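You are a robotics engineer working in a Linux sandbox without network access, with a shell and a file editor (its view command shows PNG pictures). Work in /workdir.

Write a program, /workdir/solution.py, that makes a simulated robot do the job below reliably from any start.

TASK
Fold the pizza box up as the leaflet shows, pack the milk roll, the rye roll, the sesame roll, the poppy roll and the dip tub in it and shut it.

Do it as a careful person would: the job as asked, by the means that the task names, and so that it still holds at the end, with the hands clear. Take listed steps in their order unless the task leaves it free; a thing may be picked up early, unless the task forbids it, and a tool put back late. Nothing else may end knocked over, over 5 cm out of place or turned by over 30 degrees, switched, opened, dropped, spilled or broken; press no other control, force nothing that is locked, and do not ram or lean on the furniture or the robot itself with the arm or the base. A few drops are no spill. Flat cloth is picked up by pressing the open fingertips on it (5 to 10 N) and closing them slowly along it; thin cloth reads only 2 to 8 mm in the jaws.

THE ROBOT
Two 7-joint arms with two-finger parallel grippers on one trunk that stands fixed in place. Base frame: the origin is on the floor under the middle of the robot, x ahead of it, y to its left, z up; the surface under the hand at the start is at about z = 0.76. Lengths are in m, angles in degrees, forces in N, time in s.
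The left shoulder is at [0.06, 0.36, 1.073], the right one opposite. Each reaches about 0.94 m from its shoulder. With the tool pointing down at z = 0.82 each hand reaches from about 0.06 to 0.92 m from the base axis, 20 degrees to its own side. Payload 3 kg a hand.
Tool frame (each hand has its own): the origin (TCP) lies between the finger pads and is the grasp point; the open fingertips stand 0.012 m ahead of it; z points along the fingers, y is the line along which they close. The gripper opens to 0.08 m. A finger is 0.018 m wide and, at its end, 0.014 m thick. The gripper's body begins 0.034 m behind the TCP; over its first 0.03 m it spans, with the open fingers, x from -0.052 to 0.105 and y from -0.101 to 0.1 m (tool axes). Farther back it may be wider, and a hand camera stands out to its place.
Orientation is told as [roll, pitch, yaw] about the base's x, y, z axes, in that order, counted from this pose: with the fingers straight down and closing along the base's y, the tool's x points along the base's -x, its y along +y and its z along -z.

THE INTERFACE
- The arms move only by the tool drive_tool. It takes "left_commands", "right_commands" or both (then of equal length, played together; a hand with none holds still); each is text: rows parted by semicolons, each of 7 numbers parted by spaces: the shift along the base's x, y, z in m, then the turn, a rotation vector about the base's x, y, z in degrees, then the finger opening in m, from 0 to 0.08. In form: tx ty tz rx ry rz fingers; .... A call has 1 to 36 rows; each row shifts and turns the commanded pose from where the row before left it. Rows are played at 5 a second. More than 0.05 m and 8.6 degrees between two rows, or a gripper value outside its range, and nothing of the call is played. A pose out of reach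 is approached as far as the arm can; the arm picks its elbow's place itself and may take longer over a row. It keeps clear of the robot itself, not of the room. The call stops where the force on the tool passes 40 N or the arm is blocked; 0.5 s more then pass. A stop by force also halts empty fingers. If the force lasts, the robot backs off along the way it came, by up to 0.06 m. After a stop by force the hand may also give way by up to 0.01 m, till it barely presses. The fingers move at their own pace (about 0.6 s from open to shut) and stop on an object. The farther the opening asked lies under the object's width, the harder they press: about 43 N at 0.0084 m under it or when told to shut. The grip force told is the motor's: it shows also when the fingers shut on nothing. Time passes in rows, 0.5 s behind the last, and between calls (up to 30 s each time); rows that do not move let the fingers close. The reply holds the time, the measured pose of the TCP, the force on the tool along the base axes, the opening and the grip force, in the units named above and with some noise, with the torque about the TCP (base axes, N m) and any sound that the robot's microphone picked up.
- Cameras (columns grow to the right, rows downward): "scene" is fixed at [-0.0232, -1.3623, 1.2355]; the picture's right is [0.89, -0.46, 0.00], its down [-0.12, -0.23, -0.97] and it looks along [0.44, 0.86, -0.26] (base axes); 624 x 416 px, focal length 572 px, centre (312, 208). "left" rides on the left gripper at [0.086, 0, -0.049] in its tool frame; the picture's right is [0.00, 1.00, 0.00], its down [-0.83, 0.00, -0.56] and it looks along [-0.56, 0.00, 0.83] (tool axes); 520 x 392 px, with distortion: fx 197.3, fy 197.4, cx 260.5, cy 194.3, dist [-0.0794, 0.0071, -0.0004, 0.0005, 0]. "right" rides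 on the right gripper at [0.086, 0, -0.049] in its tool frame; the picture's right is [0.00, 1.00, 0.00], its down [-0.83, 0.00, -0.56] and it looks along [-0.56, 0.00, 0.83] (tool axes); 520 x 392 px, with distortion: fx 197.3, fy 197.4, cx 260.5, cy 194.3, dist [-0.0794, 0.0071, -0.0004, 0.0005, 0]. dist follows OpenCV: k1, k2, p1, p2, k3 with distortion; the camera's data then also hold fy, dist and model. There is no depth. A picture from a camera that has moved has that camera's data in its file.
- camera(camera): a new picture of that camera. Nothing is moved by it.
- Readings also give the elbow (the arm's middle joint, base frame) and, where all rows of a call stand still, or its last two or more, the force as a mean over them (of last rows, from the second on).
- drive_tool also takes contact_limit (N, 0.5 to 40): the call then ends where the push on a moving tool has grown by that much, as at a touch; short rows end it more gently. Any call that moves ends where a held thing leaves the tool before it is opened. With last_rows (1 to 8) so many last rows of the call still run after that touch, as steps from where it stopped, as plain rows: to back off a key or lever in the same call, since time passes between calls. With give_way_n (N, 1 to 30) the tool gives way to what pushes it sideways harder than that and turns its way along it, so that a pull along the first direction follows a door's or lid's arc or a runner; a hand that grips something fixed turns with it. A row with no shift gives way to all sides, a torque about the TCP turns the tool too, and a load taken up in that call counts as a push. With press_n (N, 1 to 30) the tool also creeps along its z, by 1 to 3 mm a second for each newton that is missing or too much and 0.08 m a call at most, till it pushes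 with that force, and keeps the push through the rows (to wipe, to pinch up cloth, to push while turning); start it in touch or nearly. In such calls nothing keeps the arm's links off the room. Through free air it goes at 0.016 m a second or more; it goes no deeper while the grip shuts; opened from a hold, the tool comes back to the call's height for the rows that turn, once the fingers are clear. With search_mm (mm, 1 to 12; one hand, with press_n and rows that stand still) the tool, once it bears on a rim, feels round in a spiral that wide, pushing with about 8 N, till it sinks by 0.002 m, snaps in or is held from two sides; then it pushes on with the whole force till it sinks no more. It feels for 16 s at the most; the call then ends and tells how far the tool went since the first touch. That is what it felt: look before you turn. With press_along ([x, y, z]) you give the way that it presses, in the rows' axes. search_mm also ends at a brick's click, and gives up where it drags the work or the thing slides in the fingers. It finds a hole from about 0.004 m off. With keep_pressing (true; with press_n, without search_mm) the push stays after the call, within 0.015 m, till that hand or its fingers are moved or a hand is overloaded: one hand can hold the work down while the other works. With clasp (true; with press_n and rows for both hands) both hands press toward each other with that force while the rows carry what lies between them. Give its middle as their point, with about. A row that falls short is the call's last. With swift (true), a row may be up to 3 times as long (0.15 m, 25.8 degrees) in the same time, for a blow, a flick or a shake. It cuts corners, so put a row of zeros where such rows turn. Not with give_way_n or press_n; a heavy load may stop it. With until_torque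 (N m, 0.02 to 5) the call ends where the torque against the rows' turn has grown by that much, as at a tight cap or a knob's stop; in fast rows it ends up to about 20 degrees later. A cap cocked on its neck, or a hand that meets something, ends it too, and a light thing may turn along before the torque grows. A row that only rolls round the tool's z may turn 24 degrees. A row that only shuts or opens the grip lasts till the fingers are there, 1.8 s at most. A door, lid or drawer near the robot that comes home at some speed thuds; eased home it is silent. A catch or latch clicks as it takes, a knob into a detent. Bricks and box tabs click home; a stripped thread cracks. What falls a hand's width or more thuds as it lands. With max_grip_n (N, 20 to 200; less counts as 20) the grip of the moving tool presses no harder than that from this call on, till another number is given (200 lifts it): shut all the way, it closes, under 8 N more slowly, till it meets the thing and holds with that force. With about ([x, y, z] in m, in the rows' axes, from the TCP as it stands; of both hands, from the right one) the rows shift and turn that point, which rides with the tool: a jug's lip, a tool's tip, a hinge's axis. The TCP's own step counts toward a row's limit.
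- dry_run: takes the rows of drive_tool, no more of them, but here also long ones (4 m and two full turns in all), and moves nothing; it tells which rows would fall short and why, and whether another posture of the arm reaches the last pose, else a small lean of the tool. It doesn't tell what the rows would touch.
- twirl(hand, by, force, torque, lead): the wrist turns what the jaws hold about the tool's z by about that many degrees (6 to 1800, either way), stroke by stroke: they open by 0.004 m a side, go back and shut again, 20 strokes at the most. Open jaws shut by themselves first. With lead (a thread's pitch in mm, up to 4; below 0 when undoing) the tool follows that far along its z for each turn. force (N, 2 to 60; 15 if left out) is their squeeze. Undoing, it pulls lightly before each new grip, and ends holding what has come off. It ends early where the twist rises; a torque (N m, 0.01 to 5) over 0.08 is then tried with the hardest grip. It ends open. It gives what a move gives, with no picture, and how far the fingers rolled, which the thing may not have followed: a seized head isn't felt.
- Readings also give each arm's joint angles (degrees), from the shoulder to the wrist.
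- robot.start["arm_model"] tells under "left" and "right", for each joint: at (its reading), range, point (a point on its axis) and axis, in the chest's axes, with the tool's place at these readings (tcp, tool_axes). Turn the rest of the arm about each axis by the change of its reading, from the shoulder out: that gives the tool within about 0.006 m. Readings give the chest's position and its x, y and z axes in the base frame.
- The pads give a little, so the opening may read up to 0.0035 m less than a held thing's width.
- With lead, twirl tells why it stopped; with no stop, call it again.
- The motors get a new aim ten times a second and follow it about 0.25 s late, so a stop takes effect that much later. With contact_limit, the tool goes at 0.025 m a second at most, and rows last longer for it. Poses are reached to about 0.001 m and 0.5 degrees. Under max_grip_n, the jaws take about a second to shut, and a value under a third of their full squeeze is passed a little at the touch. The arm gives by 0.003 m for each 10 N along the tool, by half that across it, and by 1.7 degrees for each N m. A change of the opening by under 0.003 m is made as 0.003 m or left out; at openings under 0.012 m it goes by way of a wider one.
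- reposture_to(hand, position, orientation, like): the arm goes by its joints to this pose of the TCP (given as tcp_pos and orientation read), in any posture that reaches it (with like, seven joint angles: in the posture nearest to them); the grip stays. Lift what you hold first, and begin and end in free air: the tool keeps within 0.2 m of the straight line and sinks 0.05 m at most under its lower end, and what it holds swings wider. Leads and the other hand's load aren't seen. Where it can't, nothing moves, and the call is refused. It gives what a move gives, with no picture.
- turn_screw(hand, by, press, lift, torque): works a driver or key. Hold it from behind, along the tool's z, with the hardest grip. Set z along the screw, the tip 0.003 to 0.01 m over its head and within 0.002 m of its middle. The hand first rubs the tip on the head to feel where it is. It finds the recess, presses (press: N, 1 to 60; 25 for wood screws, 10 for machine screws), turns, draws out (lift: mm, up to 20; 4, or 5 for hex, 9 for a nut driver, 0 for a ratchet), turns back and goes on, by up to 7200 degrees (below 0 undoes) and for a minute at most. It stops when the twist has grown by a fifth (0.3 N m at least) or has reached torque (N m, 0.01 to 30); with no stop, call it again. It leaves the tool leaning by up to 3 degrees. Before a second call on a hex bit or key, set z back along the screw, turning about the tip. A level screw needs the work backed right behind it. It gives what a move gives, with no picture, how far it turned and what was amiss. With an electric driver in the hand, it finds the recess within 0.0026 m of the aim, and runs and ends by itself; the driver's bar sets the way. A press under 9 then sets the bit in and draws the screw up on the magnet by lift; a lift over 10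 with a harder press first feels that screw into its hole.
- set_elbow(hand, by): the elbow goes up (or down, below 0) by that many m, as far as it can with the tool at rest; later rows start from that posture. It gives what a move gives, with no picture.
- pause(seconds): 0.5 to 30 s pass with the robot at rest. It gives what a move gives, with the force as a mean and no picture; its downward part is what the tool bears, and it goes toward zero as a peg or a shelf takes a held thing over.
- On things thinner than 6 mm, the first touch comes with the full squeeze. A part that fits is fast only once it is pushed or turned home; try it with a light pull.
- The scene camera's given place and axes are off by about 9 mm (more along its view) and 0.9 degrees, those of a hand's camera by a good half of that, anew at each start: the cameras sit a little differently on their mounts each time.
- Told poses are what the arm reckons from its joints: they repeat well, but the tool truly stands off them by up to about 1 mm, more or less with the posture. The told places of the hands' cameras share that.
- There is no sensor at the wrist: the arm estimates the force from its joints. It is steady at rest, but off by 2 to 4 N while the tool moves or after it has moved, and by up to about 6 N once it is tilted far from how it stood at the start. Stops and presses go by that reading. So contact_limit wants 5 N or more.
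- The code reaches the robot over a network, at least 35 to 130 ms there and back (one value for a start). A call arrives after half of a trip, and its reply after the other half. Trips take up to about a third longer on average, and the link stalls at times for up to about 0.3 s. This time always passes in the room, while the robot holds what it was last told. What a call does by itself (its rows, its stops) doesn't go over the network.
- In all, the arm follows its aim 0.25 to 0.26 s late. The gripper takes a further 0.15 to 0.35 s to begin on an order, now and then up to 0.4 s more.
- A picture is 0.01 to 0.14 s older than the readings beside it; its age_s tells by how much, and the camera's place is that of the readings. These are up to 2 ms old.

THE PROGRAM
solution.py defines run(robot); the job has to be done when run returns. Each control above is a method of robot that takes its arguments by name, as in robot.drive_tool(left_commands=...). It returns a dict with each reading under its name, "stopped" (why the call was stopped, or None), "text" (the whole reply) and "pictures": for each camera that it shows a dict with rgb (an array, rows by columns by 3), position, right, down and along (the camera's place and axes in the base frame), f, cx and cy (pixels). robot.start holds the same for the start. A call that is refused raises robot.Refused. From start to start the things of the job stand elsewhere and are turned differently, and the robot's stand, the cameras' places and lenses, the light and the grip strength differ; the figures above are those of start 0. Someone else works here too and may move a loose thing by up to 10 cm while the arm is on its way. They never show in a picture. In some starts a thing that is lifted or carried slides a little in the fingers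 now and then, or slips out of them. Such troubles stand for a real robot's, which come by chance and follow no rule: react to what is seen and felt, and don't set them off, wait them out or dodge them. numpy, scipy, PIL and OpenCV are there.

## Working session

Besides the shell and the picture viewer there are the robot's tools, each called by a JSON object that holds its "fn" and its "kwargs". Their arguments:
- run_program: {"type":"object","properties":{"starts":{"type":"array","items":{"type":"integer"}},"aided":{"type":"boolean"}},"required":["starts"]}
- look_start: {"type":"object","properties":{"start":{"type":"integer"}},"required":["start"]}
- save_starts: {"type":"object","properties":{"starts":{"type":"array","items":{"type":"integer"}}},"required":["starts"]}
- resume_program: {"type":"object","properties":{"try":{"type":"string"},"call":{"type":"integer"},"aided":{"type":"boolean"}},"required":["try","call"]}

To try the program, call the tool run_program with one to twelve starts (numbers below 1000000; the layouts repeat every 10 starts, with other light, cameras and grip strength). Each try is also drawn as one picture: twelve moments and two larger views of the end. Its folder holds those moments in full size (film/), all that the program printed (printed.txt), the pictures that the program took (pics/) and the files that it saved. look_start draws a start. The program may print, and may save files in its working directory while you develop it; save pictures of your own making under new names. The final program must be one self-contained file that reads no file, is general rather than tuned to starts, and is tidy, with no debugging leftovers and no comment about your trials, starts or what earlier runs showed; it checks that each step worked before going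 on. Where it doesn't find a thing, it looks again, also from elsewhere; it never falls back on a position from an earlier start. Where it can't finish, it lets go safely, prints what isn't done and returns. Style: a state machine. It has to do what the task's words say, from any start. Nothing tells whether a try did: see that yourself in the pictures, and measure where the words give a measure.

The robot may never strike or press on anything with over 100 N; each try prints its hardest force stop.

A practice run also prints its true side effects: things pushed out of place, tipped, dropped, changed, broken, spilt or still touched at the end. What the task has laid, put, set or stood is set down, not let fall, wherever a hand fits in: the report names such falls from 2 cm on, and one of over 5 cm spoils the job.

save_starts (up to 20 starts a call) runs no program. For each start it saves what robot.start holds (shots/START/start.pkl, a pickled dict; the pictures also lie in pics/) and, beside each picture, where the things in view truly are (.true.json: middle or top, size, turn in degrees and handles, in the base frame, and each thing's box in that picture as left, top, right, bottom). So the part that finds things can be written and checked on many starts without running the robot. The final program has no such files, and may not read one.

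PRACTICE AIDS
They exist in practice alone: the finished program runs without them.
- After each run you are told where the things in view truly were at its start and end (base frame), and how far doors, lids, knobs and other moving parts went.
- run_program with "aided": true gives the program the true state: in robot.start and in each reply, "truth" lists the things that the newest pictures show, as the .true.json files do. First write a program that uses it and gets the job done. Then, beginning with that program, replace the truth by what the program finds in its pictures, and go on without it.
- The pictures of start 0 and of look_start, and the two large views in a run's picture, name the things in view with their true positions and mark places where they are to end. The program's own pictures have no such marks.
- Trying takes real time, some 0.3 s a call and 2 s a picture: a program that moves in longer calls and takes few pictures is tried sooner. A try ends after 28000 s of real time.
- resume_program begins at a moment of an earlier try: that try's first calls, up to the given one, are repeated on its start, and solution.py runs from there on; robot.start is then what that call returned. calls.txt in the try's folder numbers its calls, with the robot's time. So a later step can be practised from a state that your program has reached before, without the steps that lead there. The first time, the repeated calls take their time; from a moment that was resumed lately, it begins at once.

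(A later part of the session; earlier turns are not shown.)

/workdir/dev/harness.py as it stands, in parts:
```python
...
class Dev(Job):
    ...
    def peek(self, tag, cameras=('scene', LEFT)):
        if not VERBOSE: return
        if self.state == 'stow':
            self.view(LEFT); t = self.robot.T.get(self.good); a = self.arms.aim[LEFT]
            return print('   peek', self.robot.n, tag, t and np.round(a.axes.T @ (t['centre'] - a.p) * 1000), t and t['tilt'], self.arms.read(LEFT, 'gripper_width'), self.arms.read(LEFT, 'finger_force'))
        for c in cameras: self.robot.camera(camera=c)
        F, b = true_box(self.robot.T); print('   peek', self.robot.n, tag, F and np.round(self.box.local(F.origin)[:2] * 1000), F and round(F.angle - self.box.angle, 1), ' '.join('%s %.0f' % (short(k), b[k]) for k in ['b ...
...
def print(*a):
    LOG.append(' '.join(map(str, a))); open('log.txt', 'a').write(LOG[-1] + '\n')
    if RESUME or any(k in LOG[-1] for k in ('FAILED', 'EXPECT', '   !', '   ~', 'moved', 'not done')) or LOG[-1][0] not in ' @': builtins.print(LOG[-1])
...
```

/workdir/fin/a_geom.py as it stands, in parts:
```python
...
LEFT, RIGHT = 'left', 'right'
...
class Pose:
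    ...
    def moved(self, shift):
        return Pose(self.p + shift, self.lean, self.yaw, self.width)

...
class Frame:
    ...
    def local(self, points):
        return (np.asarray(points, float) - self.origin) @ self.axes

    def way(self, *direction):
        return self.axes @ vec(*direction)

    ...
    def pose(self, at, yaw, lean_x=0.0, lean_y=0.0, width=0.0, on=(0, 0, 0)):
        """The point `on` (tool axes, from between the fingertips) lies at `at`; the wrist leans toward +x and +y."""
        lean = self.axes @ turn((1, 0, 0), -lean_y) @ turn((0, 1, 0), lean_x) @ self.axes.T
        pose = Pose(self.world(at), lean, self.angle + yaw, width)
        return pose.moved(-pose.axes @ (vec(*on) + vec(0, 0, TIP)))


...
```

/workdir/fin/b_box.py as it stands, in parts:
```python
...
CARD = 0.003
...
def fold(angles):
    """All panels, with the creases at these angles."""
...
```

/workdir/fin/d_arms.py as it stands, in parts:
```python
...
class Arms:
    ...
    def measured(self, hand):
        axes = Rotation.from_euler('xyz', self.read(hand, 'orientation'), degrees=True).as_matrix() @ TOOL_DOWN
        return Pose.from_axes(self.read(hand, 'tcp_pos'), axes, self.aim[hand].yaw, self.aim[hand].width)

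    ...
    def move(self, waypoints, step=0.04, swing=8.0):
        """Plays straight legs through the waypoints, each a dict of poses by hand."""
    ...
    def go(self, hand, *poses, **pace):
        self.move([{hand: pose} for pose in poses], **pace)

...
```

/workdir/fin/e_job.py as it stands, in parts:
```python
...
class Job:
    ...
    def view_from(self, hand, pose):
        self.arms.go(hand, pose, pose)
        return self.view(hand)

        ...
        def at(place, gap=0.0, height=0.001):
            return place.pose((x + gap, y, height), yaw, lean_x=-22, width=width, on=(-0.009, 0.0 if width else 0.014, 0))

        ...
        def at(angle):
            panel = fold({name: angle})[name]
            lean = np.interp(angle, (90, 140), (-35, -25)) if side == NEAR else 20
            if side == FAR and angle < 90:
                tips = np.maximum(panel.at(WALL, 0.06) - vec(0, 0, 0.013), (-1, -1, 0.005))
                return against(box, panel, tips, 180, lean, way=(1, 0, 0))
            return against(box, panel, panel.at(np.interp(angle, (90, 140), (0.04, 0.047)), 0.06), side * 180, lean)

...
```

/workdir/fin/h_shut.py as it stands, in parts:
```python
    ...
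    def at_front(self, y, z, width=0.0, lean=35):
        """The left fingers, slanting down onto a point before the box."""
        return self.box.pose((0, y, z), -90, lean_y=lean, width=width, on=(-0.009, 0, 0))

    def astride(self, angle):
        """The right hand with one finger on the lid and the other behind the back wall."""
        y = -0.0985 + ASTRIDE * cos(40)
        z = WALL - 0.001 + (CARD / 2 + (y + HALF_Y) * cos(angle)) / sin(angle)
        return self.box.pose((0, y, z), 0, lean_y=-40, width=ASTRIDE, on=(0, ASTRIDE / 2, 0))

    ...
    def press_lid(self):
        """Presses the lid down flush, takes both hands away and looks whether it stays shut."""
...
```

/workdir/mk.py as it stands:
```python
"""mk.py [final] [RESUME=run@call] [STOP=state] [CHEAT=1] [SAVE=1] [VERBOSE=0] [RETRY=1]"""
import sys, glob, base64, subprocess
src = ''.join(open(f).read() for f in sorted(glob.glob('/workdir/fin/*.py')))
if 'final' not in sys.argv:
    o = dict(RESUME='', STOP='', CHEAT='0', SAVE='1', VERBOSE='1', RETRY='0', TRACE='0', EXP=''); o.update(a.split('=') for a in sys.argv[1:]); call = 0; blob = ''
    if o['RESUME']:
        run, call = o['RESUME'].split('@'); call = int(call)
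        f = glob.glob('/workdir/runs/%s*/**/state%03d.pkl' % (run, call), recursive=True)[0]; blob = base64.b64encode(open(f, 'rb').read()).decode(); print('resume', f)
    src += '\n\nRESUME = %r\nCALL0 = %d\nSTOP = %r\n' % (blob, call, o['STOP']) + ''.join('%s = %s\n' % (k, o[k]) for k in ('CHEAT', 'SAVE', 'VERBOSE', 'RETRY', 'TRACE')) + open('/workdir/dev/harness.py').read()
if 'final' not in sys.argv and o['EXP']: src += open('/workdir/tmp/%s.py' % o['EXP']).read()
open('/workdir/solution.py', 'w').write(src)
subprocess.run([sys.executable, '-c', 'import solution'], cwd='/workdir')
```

```bash
cd /workdir; cat runs/056_start6/log.txt | cut -c1-170
```

```text
@0 survey
   look 14 (0.552 -0.187 -29.7) err 1.1 0.4 0.1 1038/1081 | 
@14 survey_goods
   see 16 None False 5
@17 place_blank
   look 24 (0.430 -0.161 -5.0) err 1.1 0.8 -0.3 145/146 | 
@24 place_blank
   look 30 (0.410 -0.160 -1.1) err 0.7 0.4 -0.2 140/140 | 
@30 place_blank
   look 36 (0.401 -0.160 -0.1) err 0.8 0.3 -0.2 137/137 | 
@36 place_blank
@36 start_far_side
   look 39 (0.401 -0.160 -0.1) err 1.6 0.5 -0.3 84/84 | 
   look 45 (0.401 -0.160 -0.2) err -0.9 0.2 0.4 395/402 | 
   look 61 (0.425 -0.160 -2.2) err 0.2 0.0 0.2 186/196 | sf 25/? bw 2/4
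@61 near_side
   look 82 (0.427 -0.159 -3.2) err -0.0 0.1 0.2 189/198 | sn 88/? sf 24/? bw -0/1
@82 far_side
   look 99 (0.426 -0.161 -4.1) err 2.6 0.1 -0.0 105/109 | sn 88/88 sf 89/88
@99 back_ears
   look 110 (0.530 -0.150 0.0) err 0.4 0.5 0.2 441/469 | sn 89/? sf 88/?
   look 124 (0.531 -0.152 0.0) err 1.6 0.2 0.0 177/183 | sn 85/85 sf 84/84 efB 87/86 enB 87/85
@124 front_ears
   look 135 (0.398 -0.148 0.0) err 1.6 0.0 0.1 218/235 | sn 85/? sf 89/?
   look 147 (0.399 -0.147 0.0) err -0.1 0.0 0.5 62/67 | sn 85/? sf 83/? efF 87/86 enF 87/86
@147 square_sides
   look 157 (0.398 -0.148 0.2) err 0.5 0.1 0.1 192/197 | sn 90/? sf 88/?
@157 front_wall
   look 170 (0.401 -0.147 -0.8) err -0.1 0.4 0.4 79/80 | fw 41/?
@170 inner_wall
   ! 175 inner_wall stopped in row 2 (left hand): the held thing left the tool; the commanded pose is now the 
@176 lock_tabs
   look 194 (0.401 -0.147 -0.2) err 1.2 1.1 -0.4 218/221 | 
@194 back_wall
   look 202 (0.591 -0.150 -89.8) err -0.8 0.3 0.4 158/160 | 
@209 flap
   peek 210 enter [ 0. -0.] -0.6 wn 7 [ 4.  0. -0.] [-1.  0.  0.]
@217 wings
@230 square_wings
   peek 231 enter [1. 2.] -0.8 bw 24 lid -1 flap 50 wn 52 wf 55 [ 5. -2. -3.] [-1.  2. -0.]
@237 turn_back
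   peek 238 enter [-4.  5.] -0.2 bw 24 lid -2 flap 49 wn 92 wf 92 [ 3.  1. -1.] [ 0.  0. -1.]
   look 243 (0.605 -0.146 -90.2) err -0.9 1.2 0.1 376/380 | 
   look 254 (0.501 -0.121 0.2) err 0.5 1.2 0.2 418/444 | bw 22/? flap 51/49 wn 94/92 wf 93/92
@254 find_good
@255 grasp
   see 257 milk roll [-1. -0.] yaw -2 floor 0.008/0.008 
   see 260 milk roll [0. 1.] yaw 2 floor 0.008/0.008 
   feel 0.0496 0.0499 0.0 False
   - 266 grasp stopped in row 3 (left hand): the held thing left the tool; the commanded pose is now the 
   feel 0.0465 0.0463 1.2 True
@270 stow
   peek 272 lifted [-2.  1.  9.] 1 0.0463 1.0
   peek 274 carried [0. 1. 8.] 1 0.0463 1.2
@276 grasp
   see 278 milk roll [-0. -0.] yaw 9 floor 0.003/0.003 lies [1. 1.] tilt 0
@278 find_good
@279 grasp
   see 281 rye roll [-1.  0.] yaw 3 floor 0.008/0.008 
   see 284 rye roll [-1.  1.] yaw -5 floor 0.008/0.008 
   feel 0.0496 0.0514 6.0 True
@289 stow
   peek 291 lifted [-0.  0.  9.] 0 0.0514 6.2
   peek 293 carried [-0. -0.  9.] 0 0.0514 6.0
@295 grasp
   see 297 rye roll [-0. -0.] yaw -2 floor 0.003/0.003 lies [-0. -0.] tilt 0
@297 find_good
@298 grasp
   see 300 sesame roll [-1. -0.] yaw 4 floor 0.008/0.008 
   see 303 sesame roll [-1.  0.] yaw -3 floor 0.008/0.008 
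   feel 0.0496 0.0499 0.0 False
   - 309 grasp stopped in row 4 (left hand): the held thing left the tool; the commanded pose is now the 
   feel 0.0465 0.0466 2.3 True
@313 stow
   peek 315 lifted [-0.  0. 11.] 2 0.0463 1.0
   peek 317 carried [-1. -0. 11.] 2 0.0463 1.3
@319 grasp
   see 321 sesame roll [-1.  1.] yaw -5 floor 0.003/0.003 lies [1. 1.] tilt 0
@321 find_good
@322 grasp
   see 324 poppy roll [-2.  0.] yaw 2 floor 0.008/0.008 
   see 327 poppy roll [-2.  1.] yaw -2 floor 0.008/0.008 
   feel 0.0496 0.0499 0.1 False
   - 333 grasp stopped in row 4 (left hand): the held thing left the tool; the commanded pose is now the 
   feel 0.0465 0.0463 1.6 True
@337 stow
   peek 339 lifted [-3. -1. 29.] 0 0.0461 0.0
   peek 341 carried [229.  56.  71.] 0 0.0461 0.0
@343 grasp
   moved poppy roll [ 54. 229.] 0.008 hand z 0.125
   see 345 poppy roll None 
@345 find_good
   see 348 poppy roll None 
   see 350 poppy roll [-1.  1.] yaw -3 floor 0.008/0.008 
@350 grasp
   see 352 poppy roll [-2.  1.] yaw 1 floor 0.008/0.008 
   see 355 poppy roll [-1.  1.] yaw -3 floor 0.008/0.008 
   feel 0.0496 0.0499 0.0 False
   - 361 grasp stopped in row 4 (left hand): the held thing left the tool; the commanded pose is now the 
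   feel 0.0465 0.0463 1.1 True
@365 stow
   peek 367 lifted [-2. -1.  9.] 0 0.0463 1.4
   peek 369 carried [-2. -1.  9.] 0 0.0463 1.0
@371 grasp
   see 373 poppy roll [-2.  0.] yaw -7 floor 0.003/0.003 lies [ 0. -2.] tilt 0
@373 find_good
@374 grasp
   see 376 dip tub [-1.  1.] yaw 3 floor 0.000/0.000 
   see 379 dip tub [-1.  1.] yaw -12 floor 0.000/0.000 
   feel 0.0496 0.0516 21.1 True
@384 stow
   peek 386 lifted [-0.  1. 10.] 0 0.0516 21.1
   peek 388 carried [-0. -1. 10.] 0 0.0516 20.8
@390 grasp
   see 392 dip tub [-1.  0.] yaw 1 floor 0.003/0.003 lies [ 1. -1.] tilt 0
@392 find_good
@392 raise_lid
   look 397 (0.501 -0.121 0.2) err 0.5 0.9 0.2 419/444 | bw 23/? lid -1/-2 flap 52/49
@404 tuck_flap
   peek 407 65 [5. 0.] -0.2 bw 90 lid 67 flap 50 wn 92 wf 92 [ 3.  2. -2.] [-1.  2.  6.]
   peek 410 flap in [5. 0.] -0.2 bw 86 lid 76 flap 78 wn 92 [ 2. 11.  2.] [-0. -3.  4.]
   peek 413 78 [ 5. -2.] -0.2 bw 87 lid 89 flap 37 wn 91 [7. 8. 5.] [ 1. -2.  7.]
   peek 419 out [5. 1.] -0.2 bw 90 lid 83 flap 41 wn 91 wf 91 [ 4.  2. -0.] [2. 2. 3.]
@420 tuck_flap
   peek 423 65 [5. 1.] -0.1 bw 89 lid 70 flap 41 wn 91 wf 91 [ 3.  2. -2.] [ 1.  1. -1.]
   peek 426 flap in [ 5. -1.] -0.2 bw 86 lid 76 flap 69 wn 91 [ 4. 14.  2.] [ 1. -5.  1.]
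   peek 429 78 [ 6. -2.] -0.2 bw 87 lid 89 flap 37 wn 90 [5. 9. 5.] [ 1. -4.  7.]
   peek 435 out [5. 1.] 0.4 bw 90 lid 83 flap 42 wn 90 wf 90 [ 2.  0. -1.] [1. 4. 2.]
@436 tuck_flap
   peek 439 65 [5. 2.] -0.1 bw 88 lid 71 flap 42 wn 90 wf 90 [ 4.  1. -2.] [ 1.  1. -0.]
   peek 442 flap in [6. 0.] -0.0 bw 86 lid 76 flap 77 wn 90 [ 3. 10.  3.] [ 1. -3.  1.]
   peek 445 78 [ 6. -1.] -0.0 bw 87 lid 89 flap 33 wn 90 [3. 7. 6.] [ 1. -3.  4.]
   peek 451 out [6. 1.] -0.0 bw 89 lid 83 flap 41 wn 90 wf 90 [2. 1. 0.] [2. 2. 1.]
@452 tuck_flap
   peek 455 65 [6. 3.] -0.3 bw 87 lid 72 flap 41 wn 90 wf 90 [ 3. -1. -1.] [ 2.  1. -2.]
   peek 458 flap in [6. 1.] -0.2 bw 86 lid 76 flap 78 wn 90 [3. 9. 3.] [ 1. -4.  1.]
   peek 461 78 [ 6. -1.] -0.2 bw 87 lid 89 flap 35 wn 90 [4. 8. 5.] [ 1. -4.  5.]
   peek 467 out [6. 1.] -0.1 bw 89 lid 83 flap 42 wn 90 wf 90 [ 3.  1. -1.] [3. 2. 1.]
@468 tuck_flap
   peek 471 65 [7. 3.] -0.3 bw 86 lid 73 flap 42 wn 90 wf 90 [ 3.  0. -0.] [1. 2. 0.]
   peek 474 flap in [7. 0.] -0.2 bw 86 lid 76 flap 75 wn 90 [4. 9. 4.] [ 1. -3.  1.]
   peek 477 78 [ 7. -1.] -0.2 bw 87 lid 89 flap 39 wn 90 [ 2. 11.  8.] [ 1. -4.  6.]
   peek 483 out [7. 2.] -0.3 bw 88 lid 84 flap 41 wn 90 wf 90 [5. 0. 0.] [1. 3. 2.]
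@484 tuck_flap
   peek 487 65 [7. 4.] -0.4 bw 86 lid 73 flap 41 wn 90 wf 90 [ 4.  1. -1.] [ 0.  2. -1.]
   peek 490 flap in [7. 1.] -0.2 bw 86 lid 76 flap 78 wn 90 [4. 8. 4.] [ 0. -2.  1.]
   peek 493 78 [ 8. -1.] -0.2 bw 87 lid 89 flap 36 wn 90 [2. 8. 8.] [ 1. -3.  6.]
   peek 499 out [7. 1.] -0.1 bw 89 lid 84 flap 42 wn 90 wf 90 [ 3.  1. -1.] [1. 2. 2.]
Not done: shutting the box
```

```bash
cd /workdir; cat cat.py; ls runs/056_start6/pics | tail -70 | head -30; sed -n 38,75p tmp/fin_0430/h_shut.py
```

```text
import sys,glob,cv2,numpy as np
# cat.py RUN name[:x0,y0,x1,y1] ... -> tmp/v.png
d=sorted(glob.glob('/workdir/runs/%s*'%sys.argv[1]))[-1]; ims=[]
for a in sys.argv[2:]:
    n,*c=a.split(':'); f=(glob.glob(d+'/pics/'+n+'*.png')+glob.glob(d+'/'+n+'*.png'))[0]; im=cv2.imread(f)
    if c: x0,y0,x1,y1=map(int,c[0].split(',')); im=im[y0:y1,x0:x1]
    ims.append(cv2.resize(im,None,fx=392/im.shape[0],fy=392/im.shape[0],interpolation=cv2.INTER_CUBIC)[:392])
rows=[np.hstack(ims[i:i+3]) for i in range(0,len(ims),3)]; W=max(r.shape[1] for r in rows)
cv2.imwrite('/workdir/tmp/v.png',np.vstack([np.pad(r,((0,0),(0,W-r.shape[1]),(0,0))) for r in rows]))
487_left.json
487_left.png
489_scene.json
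489_scene.png
490_left.json
490_left.png
492_scene.json
492_scene.png
493_left.json
493_left.png
497_left.json
497_left.png
498_scene.json
498_scene.png
499_left.json
499_left.png
502_scene.json
502_scene.png
503_left.json
503_left.png
505_scene.json
505_scene.png
506_left.json
506_left.png
508_scene.json
508_scene.png
509_left.json
509_left.png
513_left.json
513_left.png
        """Lowers the lid with its wings inside the sides, pushes the flap in behind the front wall and presses the lid down."""
        arms, box, start = self.arms, self.box, self.bends['flap']

        def on_flap(lid, angle, gap=0.0):
            flap = fold({'back wall': 90, 'lid': lid, 'flap': angle})['flap']
            return self.at_front(*flap.at(0.034, 0, -CARD / 2 - gap)[1:])

        def on_top(height):
            return box.pose((0, 0.06, height), -90, lean_y=10)

        arms.go(RIGHT, self.astride(50), self.astride(53))
        arms.go(LEFT, self.at_front(0.15, 0.06, 0.07), self.at_front(0.16, 0.13))
        arms.go(RIGHT, *[self.astride(angle) for angle in np.linspace(53, 65, 5)])
        self.peek('65')
        arms.go(LEFT, on_flap(65, start, 0.015), *[on_flap(65, angle) for angle in np.linspace(start, 112, 13)])
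        self.peek('flap in')
        arms.move([{LEFT: on_flap(angle, 112), RIGHT: self.astride(angle)} for angle in np.linspace(65, 72, 4)])
        self.peek('72')
        arms.move([{LEFT: self.at_front(y, 0.075), RIGHT: self.astride(angle)} for y, angle in np.linspace((0.078, 72), (0.0835, 80), 5)])
        self.peek('80')
        arms.go(LEFT, self.at_front(0.1, 0.08), self.at_front(0.11, 0.12), on_top(0.115))
        arms.go(LEFT, on_top(0.056), on_top(0.056), step=0.005)
        self.peek('pressed')
        arms.go(LEFT, on_top(0.1), step=0.01)
        arms.go(RIGHT, arms.aim[RIGHT].moved(box.way(0, -0.03, 0.04)))
        self.bends.update({'lid': 90, 'flap': 88})
        self.look(*HANDS, creases=['lid'])
        self.expect('lid', 86, 95)
        return None

    def peek(self, tag):
        pass
```

```bash
cd /workdir; ls runs/056_start6/pics | grep png | sed -n '/^40/,/^43/p' | tr '\n' ' '; grep -n "" runs/056_start6/calls.txt | sed -n 400,422p | cut -c1-150
```

```text
401_left.png 413_left.png 415_left.png 419_left.png 423_left.png 426_left.png 433_left.png 400:400 728.6 s drive_tool
401:401 732.0 s drive_tool
402:402 734.3 s drive_tool
403:403 740.4 s drive_tool
404:404 742.2 s drive_tool
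405:405 744.0 s drive_tool
406:406 744.1 s camera
407:407 744.2 s camera
408:408 748.0 s drive_tool
409:409 748.1 s camera
410:410 748.2 s camera
411:411 750.4 s drive_tool
412:412 750.5 s camera
413:413 750.6 s camera
414:414 751.8 s drive_tool
415:415 752.9 s drive_tool
416:416 754.2 s drive_tool
417:417 754.3 s camera
418:418 754.4 s camera
419:419 754.5 s camera
420:420 756.9 s drive_tool
421:421 758.7 s drive_tool
422:422 758.8 s camera
```

```bash
cd /workdir; ls runs/056_start6/pics | grep png | tail -62 | head -20 | tr '\n' ' '
```

```text
419_left.png 423_left.png 426_left.png 433_left.png 435_left.png 439_left.png 443_left.png 444_right.png 454_scene.png 455_left.png 457_scene.png 458_left.png 460_scene.png 461_left.png 465_left.png 466_scene.png 467_left.png 470_scene.png 471_left.png 473_scene.png 
```

```bash
cd /workdir; python cat.py 056_start6 454_scene:130,90,430,300 457_scene:130,90,430,300 460_scene:130,90,430,300 455_left 458_left 461_left
```

```text
(no output)
```

View /workdir/tmp/v.png

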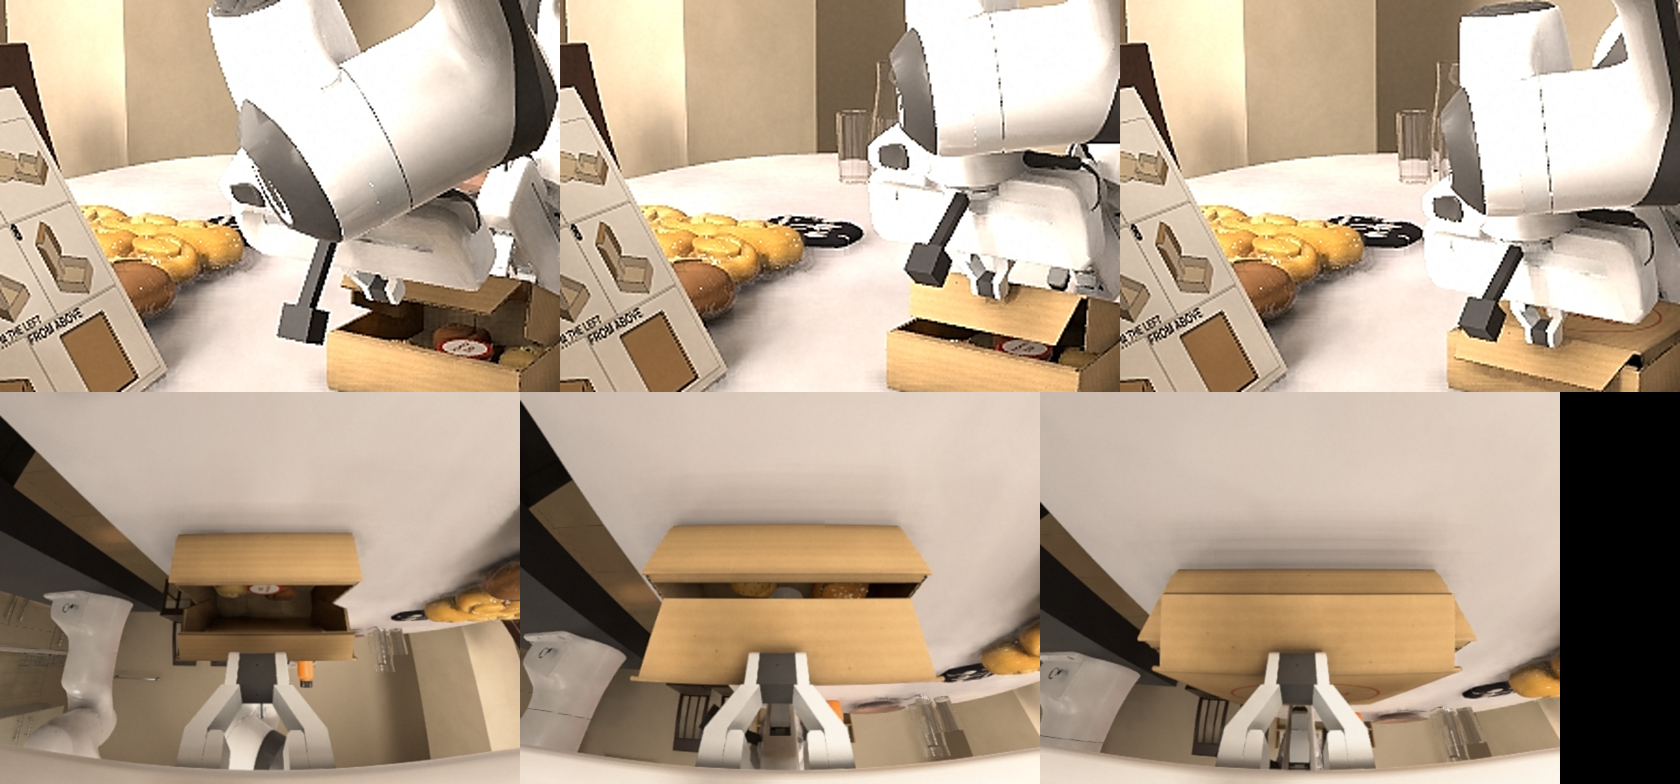

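```bash
cd /workdir; grep -H -E "peek [0-9]+ (65|flap in|72|80|pressed)" runs/0[45]*/log.txt | grep -v 056_ | cut -c1-150 | tail -40; for s in 0 9; do grep -A5 -m1 "@.* tuck_flap" runs/056_start$s/log.txt; done
```

```text
runs/051_start1/log.txt:   peek 366 65 [6. 1.] 0.1 bw 90 lid 61 flap 49 wn 92 wf 91 [-1. -0. -1.] [ 0. -2.  4.]
runs/051_start1/log.txt:   peek 369 flap in [6. 1.] 0.1 bw 87 lid 68 flap 106 wn 92 [-1.  3.  0.] [-0. -5.  2.]
runs/051_start1/log.txt:   peek 372 72 [6. 1.] 0.3 bw 86 lid 74 flap 105 wn 92 [-1.  2.  1.] [ 0. -5.  4.]
runs/051_start1/log.txt:   peek 375 80 [6. 1.] 0.3 bw 87 lid 81 flap 92 wn 92 [-1.  1.  1.] [-1. -5.  4.]
runs/051_start1/log.txt:   peek 379 pressed [6. 3.] 0.3 bw 88 lid 93 flap 87 wn 91 [0. 0. 1.] [ 0. -2.  1.]
runs/051_start2/log.txt:   peek 382 65 [8. 0.] -0.0 bw 90 lid 61 flap 50 wn 92 wf 92 [-0.  2. -2.] [0. 2. 4.]
runs/051_start2/log.txt:   peek 385 flap in [8. 1.] -0.1 bw 90 lid 63 flap 109 wn 92 [-0.  4. -2.] [0. 0. 2.]
runs/051_start2/log.txt:   peek 388 72 [8. 1.] -0.1 bw 89 lid 68 flap 103 wn 92 [-1.  2. -2.] [-0.  1.  5.]
runs/051_start2/log.txt:   peek 391 80 [8. 1.] -0.1 bw 89 lid 70 flap 96 wn 92 [ 0.  2. -4.] [-1.  1. 15.]
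runs/051_start5/log.txt:   peek 392 65 [5. 0.] -0.3 bw 90 lid 62 flap 49 wn 92 wf 92 [ 0. -1. -1.] [ 0. -1.  4.]
runs/051_start5/log.txt:   peek 395 flap in [5. 0.] -0.3 bw 90 lid 57 flap 81 wn 92 [ 1.  2. -2.] [-1. -4.  9.]
runs/051_start5/log.txt:   peek 398 72 [5. 0.] -0.3 bw 89 lid 64 flap 82 wn 92 [ 2.  2. -1.] [-2. -2. 11.]
runs/051_start5/log.txt:   peek 401 80 [5. 0.] -0.1 bw 88 lid 68 flap 72 wn 92 [-0.  2. -4.] [-4. -4. 19.]
runs/051_start5/log.txt:   peek 405 pressed [  9. -18.] -1.2 bw 87 lid 91 flap -84 wn 90 [-0. 31.  6.] [ -1. -28.   9.]
@402 tuck_flap
   peek 405 65 [ 5. -1.] 0.1 bw 90 lid 68 flap 49 wn 92 wf 92 [2. 0. 2.] [3. 2. 5.]
   peek 408 flap in [ 5. -1.] -0.2 bw 86 lid 76 flap 74 wn 92 [2. 8. 6.] [ 1. -6.  1.]
   peek 411 78 [ 6. -2.] -0.0 bw 87 lid 89 flap 38 wn 91 [2. 6. 7.] [ 1. -4.  4.]
   peek 417 out [5. 0.] -0.1 bw 90 lid 83 flap 41 wn 91 wf 91 [1. 1. 0.] [1. 1. 3.]
@418 tuck_flap
@458 tuck_flap
   peek 461 65 [6. 0.] 0.1 bw 90 lid 66 flap 49 wn 93 wf 92 [ 1.  2. -1.] [4. 1. 7.]
   peek 464 flap in [ 6. -0.] 0.0 bw 86 lid 75 flap 79 wn 93 [0. 5. 4.] [ 4. -2.  3.]
   peek 467 78 [ 6. -2.] 0.0 bw 87 lid 88 flap 46 wn 92 [1. 9. 5.] [ 4. -4.  5.]
   peek 473 out [5. 0.] 0.2 bw 90 lid 82 flap 43 wn 92 wf 91 [ 1.  2. -2.] [5. 1. 2.]
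@474 tuck_flap
```

```bash
cd /workdir; cat > tmp/x5.py <<'EOF'

def exp(job):
    arms, self = job.arms, job
    def on_flap(lid, angle, u, gap=0.0, lean=15):
        flap = fold({'back wall': 90, 'lid': lid, 'flap': angle})['flap']
        return self.at_front(*flap.at(u, 0, -CARD / 2 - gap)[1:], lean=lean)
    for right, u0, u1 in ((63, .034, .040), (60, .034, .040), (57, .034, .040), (66, .034, .04)):
        print('--', right, u0, u1)
        arms.go(RIGHT, *[self.astride(angle) for angle in np.linspace(50, right, 6)])
        self.peek('65')
        path = [on_flap(65, angle, u) for angle, u in np.linspace((48, u0), (107, u1), 13)]
        arms.go(LEFT, on_flap(65, 48, u0, 0.02), *path[:5]); self.peek('68')
        arms.go(LEFT, *path[5:9]); self.peek('87')
        arms.go(LEFT, *path[9:]); self.peek('107')
        arms.go(LEFT, *path[::-1], on_flap(65, 48, u0, 0.02), self.at_front(0.16, 0.13))
        arms.go(RIGHT, self.astride(50))
EOF
python mk.py RESUME=056_start6@404 EXP=x5
```

```text
resume /workdir/runs/056_start6/state404.pkl
```

{"fn": "resume_program", "kwargs": {"try": "056_start6", "call": 404, "aided": true}}

```text
start 6: the program ran to its end; ended at 808 s after 56 calls; force stops 0; side effects: roll box lid is still touched; picture: runs/057_start6/film.png
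truly, at the start (base frame, m): pizza box middle [0.552, -0.187, 0.761], turned 150.0 degrees; milk roll middle [0.435, 0.242, 0.782], turned -88.0 degrees; pizza box inside top [0.551, -0.189, 0.763], turned 150.0 degrees; rye roll middle [0.439, 0.158, 0.781], turned -63.0 degrees; sesame roll middle [0.521, 0.246, 0.781], turned -38.0 degrees; poppy roll middle [0.525, 0.162, 0.781], turned -13.0 degrees; dip tub middle [0.625, 0.14, 0.773], turned -90.0 degrees; pizza box leaflet middle [0.78, 0.26, 0.893], turned -75.0 degrees; bread board middle [0.48, 0.202, 0.764], turned -88.0 degrees; pizza box right side middle [0.449, -0.129, 0.761], turned to 0.0 degrees (shut 90.0, open 0.0); pizza box back wall middle [0.491, -0.295, 0.761], turned to -0.0 degrees (shut 90.0, open 0.0); pizza box front wall middle [0.613, -0.08, 0.761], turned to -0.0 degrees (shut 90.0, open 0.0); pizza box right back ear middle [0.389, -0.236, 0.761], turned to 0.0 degrees (shut 90.0, open 0.0); pizza box left side middle [0.655, -0.246, 0.761], turned to 0.0 degrees (shut 90.0, open 0.0); pizza box right front ear middle [0.51, -0.023, 0.761], turned to -0.0 degrees (shut 90.0, open 0.0); pizza box wall top middle [0.628, -0.054, 0.761], turned to -0.0 degrees (shut 90.0, open 0.0)
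truly, at the end (base frame, m): pizza box middle [0.505, -0.113, 0.761], turned -180.0 degrees; milk roll middle [0.454, -0.143, 0.777], turned 4.0 degrees; rye roll middle [0.535, -0.17, 0.776], turned 178.0 degrees; dip tub middle [0.506, -0.113, 0.776], turned -94.0 degrees; pizza box back wall middle [0.505, -0.213, 0.788], turned to 82.6 degrees (shut 90.0, open 0.0); pizza box lid middle [0.505, -0.143, 0.869], turned to 60.8 degrees (shut 90.0, open 0.0); pizza box right back ear middle [0.443, -0.206, 0.788], turned to 89.2 degrees (shut 90.0, open 0.0); pizza box left back ear middle [0.568, -0.206, 0.788], turned to 89.2 degrees (shut 90.0, open 0.0); pizza box lid flap middle [0.505, -0.048, 0.917], turned to 52.6 degrees (shut 90.0, open 0.0); pizza box wall top middle [0.505, -0.019, 0.815], turned to 84.1 degrees (shut 90.0, open 0.0); pizza box right lid wing middle [0.419, -0.127, 0.854], turned to 91.3 degrees (shut 90.0, open 0.0); pizza box left lid wing middle [0.592, -0.127, 0.854], turned to 91.2 degrees (shut 90.0, open 0.0); pizza box front wall middle [0.505, -0.016, 0.788], turned to 89.5 degrees (shut 90.0, open 0.0); pizza box inner wall middle [0.505, -0.023, 0.789], turned to 95.0 degrees (shut 90.0, open 0.0); pizza box right side middle [0.414, -0.113, 0.788], turned to 89.7 degrees (shut 90.0, open 0.0); pizza box right front ear middle [0.443, -0.019, 0.788], turned to 89.6 degrees (shut 90.0, open 0.0)
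truly, parts that move: pizza box right side turns from 90 (shut) to 0 (open) degrees: 0 at the start, 0 to 155.5 on the way, 89.7 at the end; pizza box back wall turns from 90 (shut) to 0 (open) degrees: -0 at the start, -1 to 90.5 on the way, 82.6 at the end; pizza box front wall turns from 90 (shut) to 0 (open) degrees: -0 at the start, -0.3 to 90.5 on the way, 89.5 at the end; pizza box right back ear turns from 90 (shut) to 0 (open) degrees: 0 at the start, -60.4 to 161.8 on the way, 89.2 at the end; pizza box left side turns from 90 (shut) to 0 (open) degrees: 0 at the start, -0.1 to 156.2 on the way, 89.8 at the end; pizza box right front ear turns from 90 (shut) to 0 (open) degrees: -0 at the start, -52.9 to 162.8 on the way, 89.6 at the end; pizza box wall top turns from 90 (shut) to 0 (open) degrees: -0 at the start, -0 to 97.6 on the way, 84.1 at the end; pizza box left back ear turns from 90 (shut) to 0 (open) degrees: 0 at the start, -54.9 to 162.9 on the way, 89.2 at the end
-- 63 0.034 0.04
   peek 407 65 [5. 0.] -0.2 bw 90 lid 66 flap 50 wn 92 wf 92 [ 3.  0. -3.] [-1.  2.  4.]
   peek 410 68 [4. 1.] -0.2 bw 90 lid 67 flap 60 [3. 3. 2.] [0. 1. 2.]
   peek 413 87 [5. 1.] -0.2 bw 90 lid 68 flap 82 [3. 4. 2.] [ 0. -0.  1.]
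   peek 416 107 [ 5. -0.] -0.4 bw 87 lid 81 flap 51 [3. 8. 2.] [-0. -6.  1.]
-- 60 0.034 0.04
   peek 421 65 [4. 7.] -0.5 bw 85 lid 68 flap 50 wn 92 wf 92 [ 3.  2. -1.] [2. 3. 4.]
   peek 424 68 [4. 4.] -0.2 bw 85 lid 70 flap 68 [2. 4. 1.] [0. 2. 2.]
   peek 427 87 [4. 4.] -0.4 bw 85 lid 72 flap 84 [5. 4. 0.] [1. 2. 0.]
   peek 430 107 [ 6. -2.] -0.5 bw 86 lid 80 flap 74 [ 2. 13.  3.] [ 1. -6.  0.]
-- 57 0.034 0.04
   peek 435 65 [4. 8.] -0.2 bw 84 lid 65 flap 50 wn 92 wf 92 [ 3.  1. -1.] [1. 2. 3.]
   peek 438 68 [4. 8.] -0.2 bw 84 lid 65 flap 64 [7. 3. 2.] [0. 0. 1.]
   peek 441 87 [4. 8.] -0.2 bw 84 lid 65 flap 81 [2. 3. 0.] [1. 0. 1.]
   peek 444 107 [4. 8.] -0.2 bw 84 lid 65 flap 98 [ 4.  4. -1.] [ 0. -1.  2.]
-- 66 0.034 0.04
   peek 449 65 [4. 9.] -0.2 bw 85 lid 72 flap 50 wn 92 wf 91 [ 4. -1. -1.] [0. 2. 5.]
   peek 452 68 [4. 9.] -0.2 bw 85 lid 73 flap 62 [5. 2. 2.] [1. 3. 2.]
   peek 455 87 [4. 5.] -0.2 bw 86 lid 74 flap 79 [4. 6. 1.] [1. 2. 2.]
   peek 458 107 [ 5. -2.] -0.2 bw 86 lid 81 flap 70 [ 4. 12.  5.] [ 1. -4.  2.]
```

```bash
cd /workdir; cat > tmp/x5.py <<'EOF'

def exp(job):
    arms, self = job.arms, job
    def on_flap(lid, angle, u, gap=0.0, lean=15):
        flap = fold({'back wall': 90, 'lid': lid, 'flap': angle})['flap']
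        return self.at_front(*flap.at(u, 0, -CARD / 2 - gap)[1:], lean=lean)
    for right, u0, u1 in ((63, .034, .040),):
        print('--', right, u0, u1)
        arms.go(RIGHT, *[self.astride(angle) for angle in np.linspace(50, right, 6)])
        path = [on_flap(65, angle, u) for angle, u in np.linspace((48, u0), (107, u1), 13)]
        arms.go(LEFT, on_flap(65, 48, u0, 0.02), *path[:8]); self.peek('68')
        for p in path[8:]:
            arms.go(LEFT, p); self.peek(str(np.round(self.box.local(arms.measured(LEFT).p) * 1000)))
EOF
python mk.py RESUME=056_start6@404 EXP=x5
```

```text
resume /workdir/runs/056_start6/state404.pkl
```

{"fn": "resume_program", "kwargs": {"try": "056_start6", "call": 404, "aided": true}}

```text
start 6: the program ran to its end; ended at 766 s after 19 calls; force stops 0; side effects: roll box back is still touched; roll box flap is still touched; picture: runs/058_start6/film.png
truly, at the start (base frame, m): pizza box middle [0.552, -0.187, 0.761], turned 150.0 degrees; milk roll middle [0.435, 0.242, 0.782], turned -88.0 degrees; pizza box inside top [0.551, -0.189, 0.763], turned 150.0 degrees; rye roll middle [0.439, 0.158, 0.781], turned -63.0 degrees; sesame roll middle [0.521, 0.246, 0.781], turned -38.0 degrees; poppy roll middle [0.525, 0.162, 0.781], turned -13.0 degrees; dip tub middle [0.625, 0.14, 0.773], turned -90.0 degrees; pizza box leaflet middle [0.78, 0.26, 0.893], turned -75.0 degrees; bread board middle [0.48, 0.202, 0.764], turned -88.0 degrees; pizza box right side middle [0.449, -0.129, 0.761], turned to 0.0 degrees (shut 90.0, open 0.0); pizza box back wall middle [0.491, -0.295, 0.761], turned to -0.0 degrees (shut 90.0, open 0.0); pizza box front wall middle [0.613, -0.08, 0.761], turned to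 -0.0 degrees (shut 90.0, open 0.0); pizza box right back ear middle [0.389, -0.236, 0.761], turned to 0.0 degrees (shut 90.0, open 0.0); pizza box left side middle [0.655, -0.246, 0.761], turned to 0.0 degrees (shut 90.0, open 0.0); pizza box right front ear middle [0.51, -0.023, 0.761], turned to -0.0 degrees (shut 90.0, open 0.0); pizza box wall top middle [0.628, -0.054, 0.761], turned to -0.0 degrees (shut 90.0, open 0.0)
truly, at the end (base frame, m): pizza box middle [0.506, -0.122, 0.761], turned -180.0 degrees; milk roll middle [0.455, -0.15, 0.777], turned 4.0 degrees; pizza box lid flap middle [0.506, -0.028, 0.839], turned to 57.9 degrees (shut 90.0, open 0.0); pizza box back wall middle [0.506, -0.22, 0.788], turned to 86.5 degrees (shut 90.0, open 0.0); pizza box wall top middle [0.506, -0.028, 0.815], turned to 84.1 degrees (shut 90.0, open 0.0); pizza box right back ear middle [0.444, -0.216, 0.788], turned to 89.4 degrees (shut 90.0, open 0.0); pizza box inner wall middle [0.506, -0.032, 0.789], turned to 95.0 degrees (shut 90.0, open 0.0); pizza box front wall middle [0.506, -0.025, 0.788], turned to 89.5 degrees (shut 90.0, open 0.0); pizza box lid middle [0.506, -0.132, 0.834], turned to 80.9 degrees (shut 90.0, open 0.0); pizza box right front ear middle [0.444, -0.029, 0.788], turned to 89.6 degrees (shut 90.0, open 0.0); pizza box right lid wing middle [0.42, -0.124, 0.815], turned to 92.1 degrees (shut 90.0, open 0.0); pizza box right side middle [0.415, -0.122, 0.788], turned to 89.7 degrees (shut 90.0, open 0.0); pizza box left side middle [0.598, -0.122, 0.788], turned to 89.8 degrees (shut 90.0, open 0.0); bread board middle [0.48, 0.202, 0.764], turned -88.0 degrees; pizza box leaflet middle [0.78, 0.26, 0.893], turned -75.0 degrees
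truly, parts that move: pizza box right side turns from 90 (shut) to 0 (open) degrees: 0 at the start, 0 to 89.8 on the way, 89.7 at the end; pizza box back wall turns from 90 (shut) to 0 (open) degrees: -0 at the start, -0 to 90.5 on the way, 86.5 at the end; pizza box front wall turns from 90 (shut) to 0 (open) degrees: -0 at the start, -0 to 89.5 on the way, 89.5 at the end; pizza box right back ear turns from 90 (shut) to 0 (open) degrees: 0 at the start, 0 to 90 on the way, 89.4 at the end; pizza box left side turns from 90 (shut) to 0 (open) degrees: 0 at the start, 0 to 89.8 on the way, 89.8 at the end; pizza box right front ear turns from 90 (shut) to 0 (open) degrees: -0 at the start, -0 to 89.6 on the way, 89.6 at the end; pizza box wall top turns from 90 (shut) to 0 (open) degrees: -0 at the start, -0 to 84.1 on the way, 84.1 at the end; pizza box lid turns from 90 (shut) to 0 (open) degrees: 52.2 at the start, 52.2 to 80.9 on the way, 80.9 at the end
-- 63 0.034 0.04
   peek 408 68 [4. 1.] -0.2 bw 90 lid 67 flap 77 wn 92 wf 92 [4. 4. 2.] [-1. -0.  1.]
   peek 411 [ -1. 101. 109.] [4. 1.] -0.2 bw 90 lid 68 flap 82 [3. 5. 3.] [-0. -1.  1.]
   peek 414 [  0.  99. 106.] [5. 1.] -0.2 bw 89 lid 74 flap 74 wn 92 [3. 7. 3.] [-1. -2.  1.]
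   peek 417 [  0.  97. 104.] [5. 1.] -0.2 bw 87 lid 77 flap 76 wn 92 [3. 7. 3.] [ 0. -4. -0.]
   peek 420 [  0.  94. 103.] [5. 0.] -0.3 bw 86 lid 81 flap 58 wn 92 [ 3. 10.  2.] [ 1. -4. -1.]
   peek 423 [  1.  92. 103.] [ 5. -1.] -0.4 bw 86 lid 81 flap 58 wn 92 [ 2. 12.  2.] [ 0. -7. -1.]
```

```bash
cd /workdir; cat > tmp/x5.py <<'EOF'

def exp(job):
    arms, self = job.arms, job
    def on_flap(lid, angle, gap=0.0):
        flap = fold({'back wall': 90, 'lid': lid, 'flap': angle})['flap']
        _, y, z = flap.at(0.0455, 0, -CARD / 2)
        return self.at_front(y + gap, max(z - 0.012, flap.origin[2] - 0.045), lean=0)
    for right in (OFFS):
        print('--', right)
        arms.go(RIGHT, *[self.astride(angle) for angle in np.linspace(50, 66 + right, 6)])
        self.peek('start')
        path = [on_flap(66, angle) for angle in np.linspace(48, 104, 13)]
        arms.go(LEFT, on_flap(66, 48, 0.02), *path[:4]); self.peek('62')
        arms.go(LEFT, *path[4:7]); self.peek('76')
        arms.go(LEFT, *path[7:10]); self.peek('90')
        arms.go(LEFT, *path[10:]); self.peek('104')
        arms.move([{LEFT: on_flap(angle, 104), RIGHT: self.astride(angle + right)} for angle in np.linspace(66, 74.3, 5)]); self.peek('74')
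        arms.move([{LEFT: self.at_front(y, 0.0595, lean=0), RIGHT: self.astride(angle)} for y, angle in np.linspace((0.0835, 74.3 + right), (0.085, 80), 6)]); self.peek('80')
        arms.go(LEFT, arms.aim[LEFT].moved(self.box.way(0, 0.012, 0.002)), step=0.004); self.peek('off')
        arms.go(LEFT, self.at_front(0.115, 0.13, lean=15))
        self.view_from(LEFT, self.box.pose((0, 0.025, 0.14), -90)); self.peek('out')
        job.state = 'press_lid'; self.press_lid()
OFFS = [-5]
EOF
python mk.py RESUME=056_start6@404 EXP=x5
```

```text
resume /workdir/runs/056_start6/state404.pkl
```

{"fn": "resume_program", "kwargs": {"try": "056_start6", "call": 404, "aided": true}}

```text
start 6: the program ran to its end; ended at 790 s after 40 calls; force stops 0; side effects: none; picture: runs/059_start6/film.png
truly, at the start (base frame, m): pizza box middle [0.552, -0.187, 0.761], turned 150.0 degrees; milk roll middle [0.435, 0.242, 0.782], turned -88.0 degrees; pizza box inside top [0.551, -0.189, 0.763], turned 150.0 degrees; rye roll middle [0.439, 0.158, 0.781], turned -63.0 degrees; sesame roll middle [0.521, 0.246, 0.781], turned -38.0 degrees; poppy roll middle [0.525, 0.162, 0.781], turned -13.0 degrees; dip tub middle [0.625, 0.14, 0.773], turned -90.0 degrees; pizza box leaflet middle [0.78, 0.26, 0.893], turned -75.0 degrees; bread board middle [0.48, 0.202, 0.764], turned -88.0 degrees; pizza box right side middle [0.449, -0.129, 0.761], turned to 0.0 degrees (shut 90.0, open 0.0); pizza box back wall middle [0.491, -0.295, 0.761], turned to -0.0 degrees (shut 90.0, open 0.0); pizza box front wall middle [0.613, -0.08, 0.761], turned to -0.0 degrees (shut 90.0, open 0.0); pizza box right back ear middle [0.389, -0.236, 0.761], turned to 0.0 degrees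 (shut 90.0, open 0.0); pizza box left side middle [0.655, -0.246, 0.761], turned to 0.0 degrees (shut 90.0, open 0.0); pizza box right front ear middle [0.51, -0.023, 0.761], turned to -0.0 degrees (shut 90.0, open 0.0); pizza box wall top middle [0.628, -0.054, 0.761], turned to -0.0 degrees (shut 90.0, open 0.0)
truly, at the end (base frame, m): pizza box wall top middle [0.505, -0.024, 0.815], turned to 84.1 degrees (shut 90.0, open 0.0); pizza box lid middle [0.506, -0.125, 0.813], turned to 93.2 degrees (shut 90.0, open 0.0); pizza box lid flap middle [0.505, -0.032, 0.79], turned to 86.6 degrees (shut 90.0, open 0.0); pizza box inner wall middle [0.505, -0.028, 0.789], turned to 95.0 degrees (shut 90.0, open 0.0); pizza box front wall middle [0.505, -0.021, 0.788], turned to 89.5 degrees (shut 90.0, open 0.0); pizza box right lid wing middle [0.419, -0.122, 0.792], turned to 91.8 degrees (shut 90.0, open 0.0); pizza box right side middle [0.414, -0.118, 0.788], turned to 89.7 degrees (shut 90.0, open 0.0); pizza box left side middle [0.597, -0.117, 0.788], turned to 89.8 degrees (shut 90.0, open 0.0); pizza box back wall middle [0.506, -0.215, 0.788], turned to 87.7 degrees (shut 90.0, open 0.0); bread board middle [0.48, 0.202, 0.764], turned -88.0 degrees; pizza box leaflet middle [0.78, 0.26, 0.893], turned -75.0 degrees
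truly, parts that move: pizza box right side turns from 90 (shut) to 0 (open) degrees: 0 at the start, 0 to 89.8 on the way, 89.7 at the end; pizza box back wall turns from 90 (shut) to 0 (open) degrees: -0 at the start, -0 to 90.5 on the way, 87.7 at the end; pizza box front wall turns from 90 (shut) to 0 (open) degrees: -0 at the start, -0 to 89.5 on the way, 89.5 at the end; pizza box right back ear turns from 90 (shut) to 0 (open) degrees: 0 at the start, 0 to 90 on the way, 89.5 at the end; pizza box left side turns from 90 (shut) to 0 (open) degrees: 0 at the start, 0 to 89.8 on the way, 89.8 at the end; pizza box right front ear turns from 90 (shut) to 0 (open) degrees: -0 at the start, -0 to 89.6 on the way, 89.6 at the end; pizza box wall top turns from 90 (shut) to 0 (open) degrees: -0 at the start, -0 to 84.1 on the way, 84.1 at the end; pizza box lid turns from 90 (shut) to 0 (open) degrees: 52.2 at the start, 52.2 to 93.2 on the way, 93.2 at the end
-- -5
   peek 407 start [5. 0.] -0.2 bw 90 lid 63 flap 50 wn 92 wf 92 [ 4. -0. -3.] [-0.  2.  5.]
   peek 410 62 [4. 1.] -0.2 bw 90 lid 63 flap 58 wn 92 wf 92 [4. 2. 1.] [0. 0. 4.]
   peek 413 76 [4. 1.] -0.2 bw 90 lid 63 flap 73 wn 92 [2. 4. 2.] [ 0. -0.  4.]
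   peek 416 90 [4. 1.] -0.2 bw 90 lid 62 flap 84 wn 92 [4. 6. 1.] [-0. -2.  6.]
   peek 419 104 [4. 1.] -0.2 bw 90 lid 61 flap 100 [ 4.  6. -1.] [-0. -1.  7.]
   peek 422 74 [4. 1.] -0.2 bw 86 lid 74 flap 96 wn 92 wf 92 [4. 7. 1.] [-2. -2. 11.]
   peek 425 80 [4. 0.] -0.2 bw 87 lid 87 flap 91 wn 92 wf 92 [ 3.  4. -1.] [-0. -0.  4.]
   peek 428 off [4. 2.] -0.1 bw 87 lid 87 flap 91 wn 92 [ 2. -1. -2.] [0. 2. 3.]
   peek 433 out [5. 3.] -0.2 bw 87 lid 87 flap 91 wn 92 wf 92 [3. 2. 0.] [0. 2. 2.]
   peek 437 pressed [5. 3.] 0.2 bw 88 lid 93 flap 87 wn 92 wf 92 [2. 1. 0.] [1. 3. 0.]
   look 444 (0.506 -0.118 0.6) err 0.0 0.9 0.4 460/483 | bw 87/88 lid 91/93
```

```bash
cd /workdir; sed -i 's/^OFFS = .*/OFFS = [1]/' tmp/x5.py; python mk.py RESUME=056_start6@404 EXP=x5
```

```text
resume /workdir/runs/056_start6/state404.pkl
```

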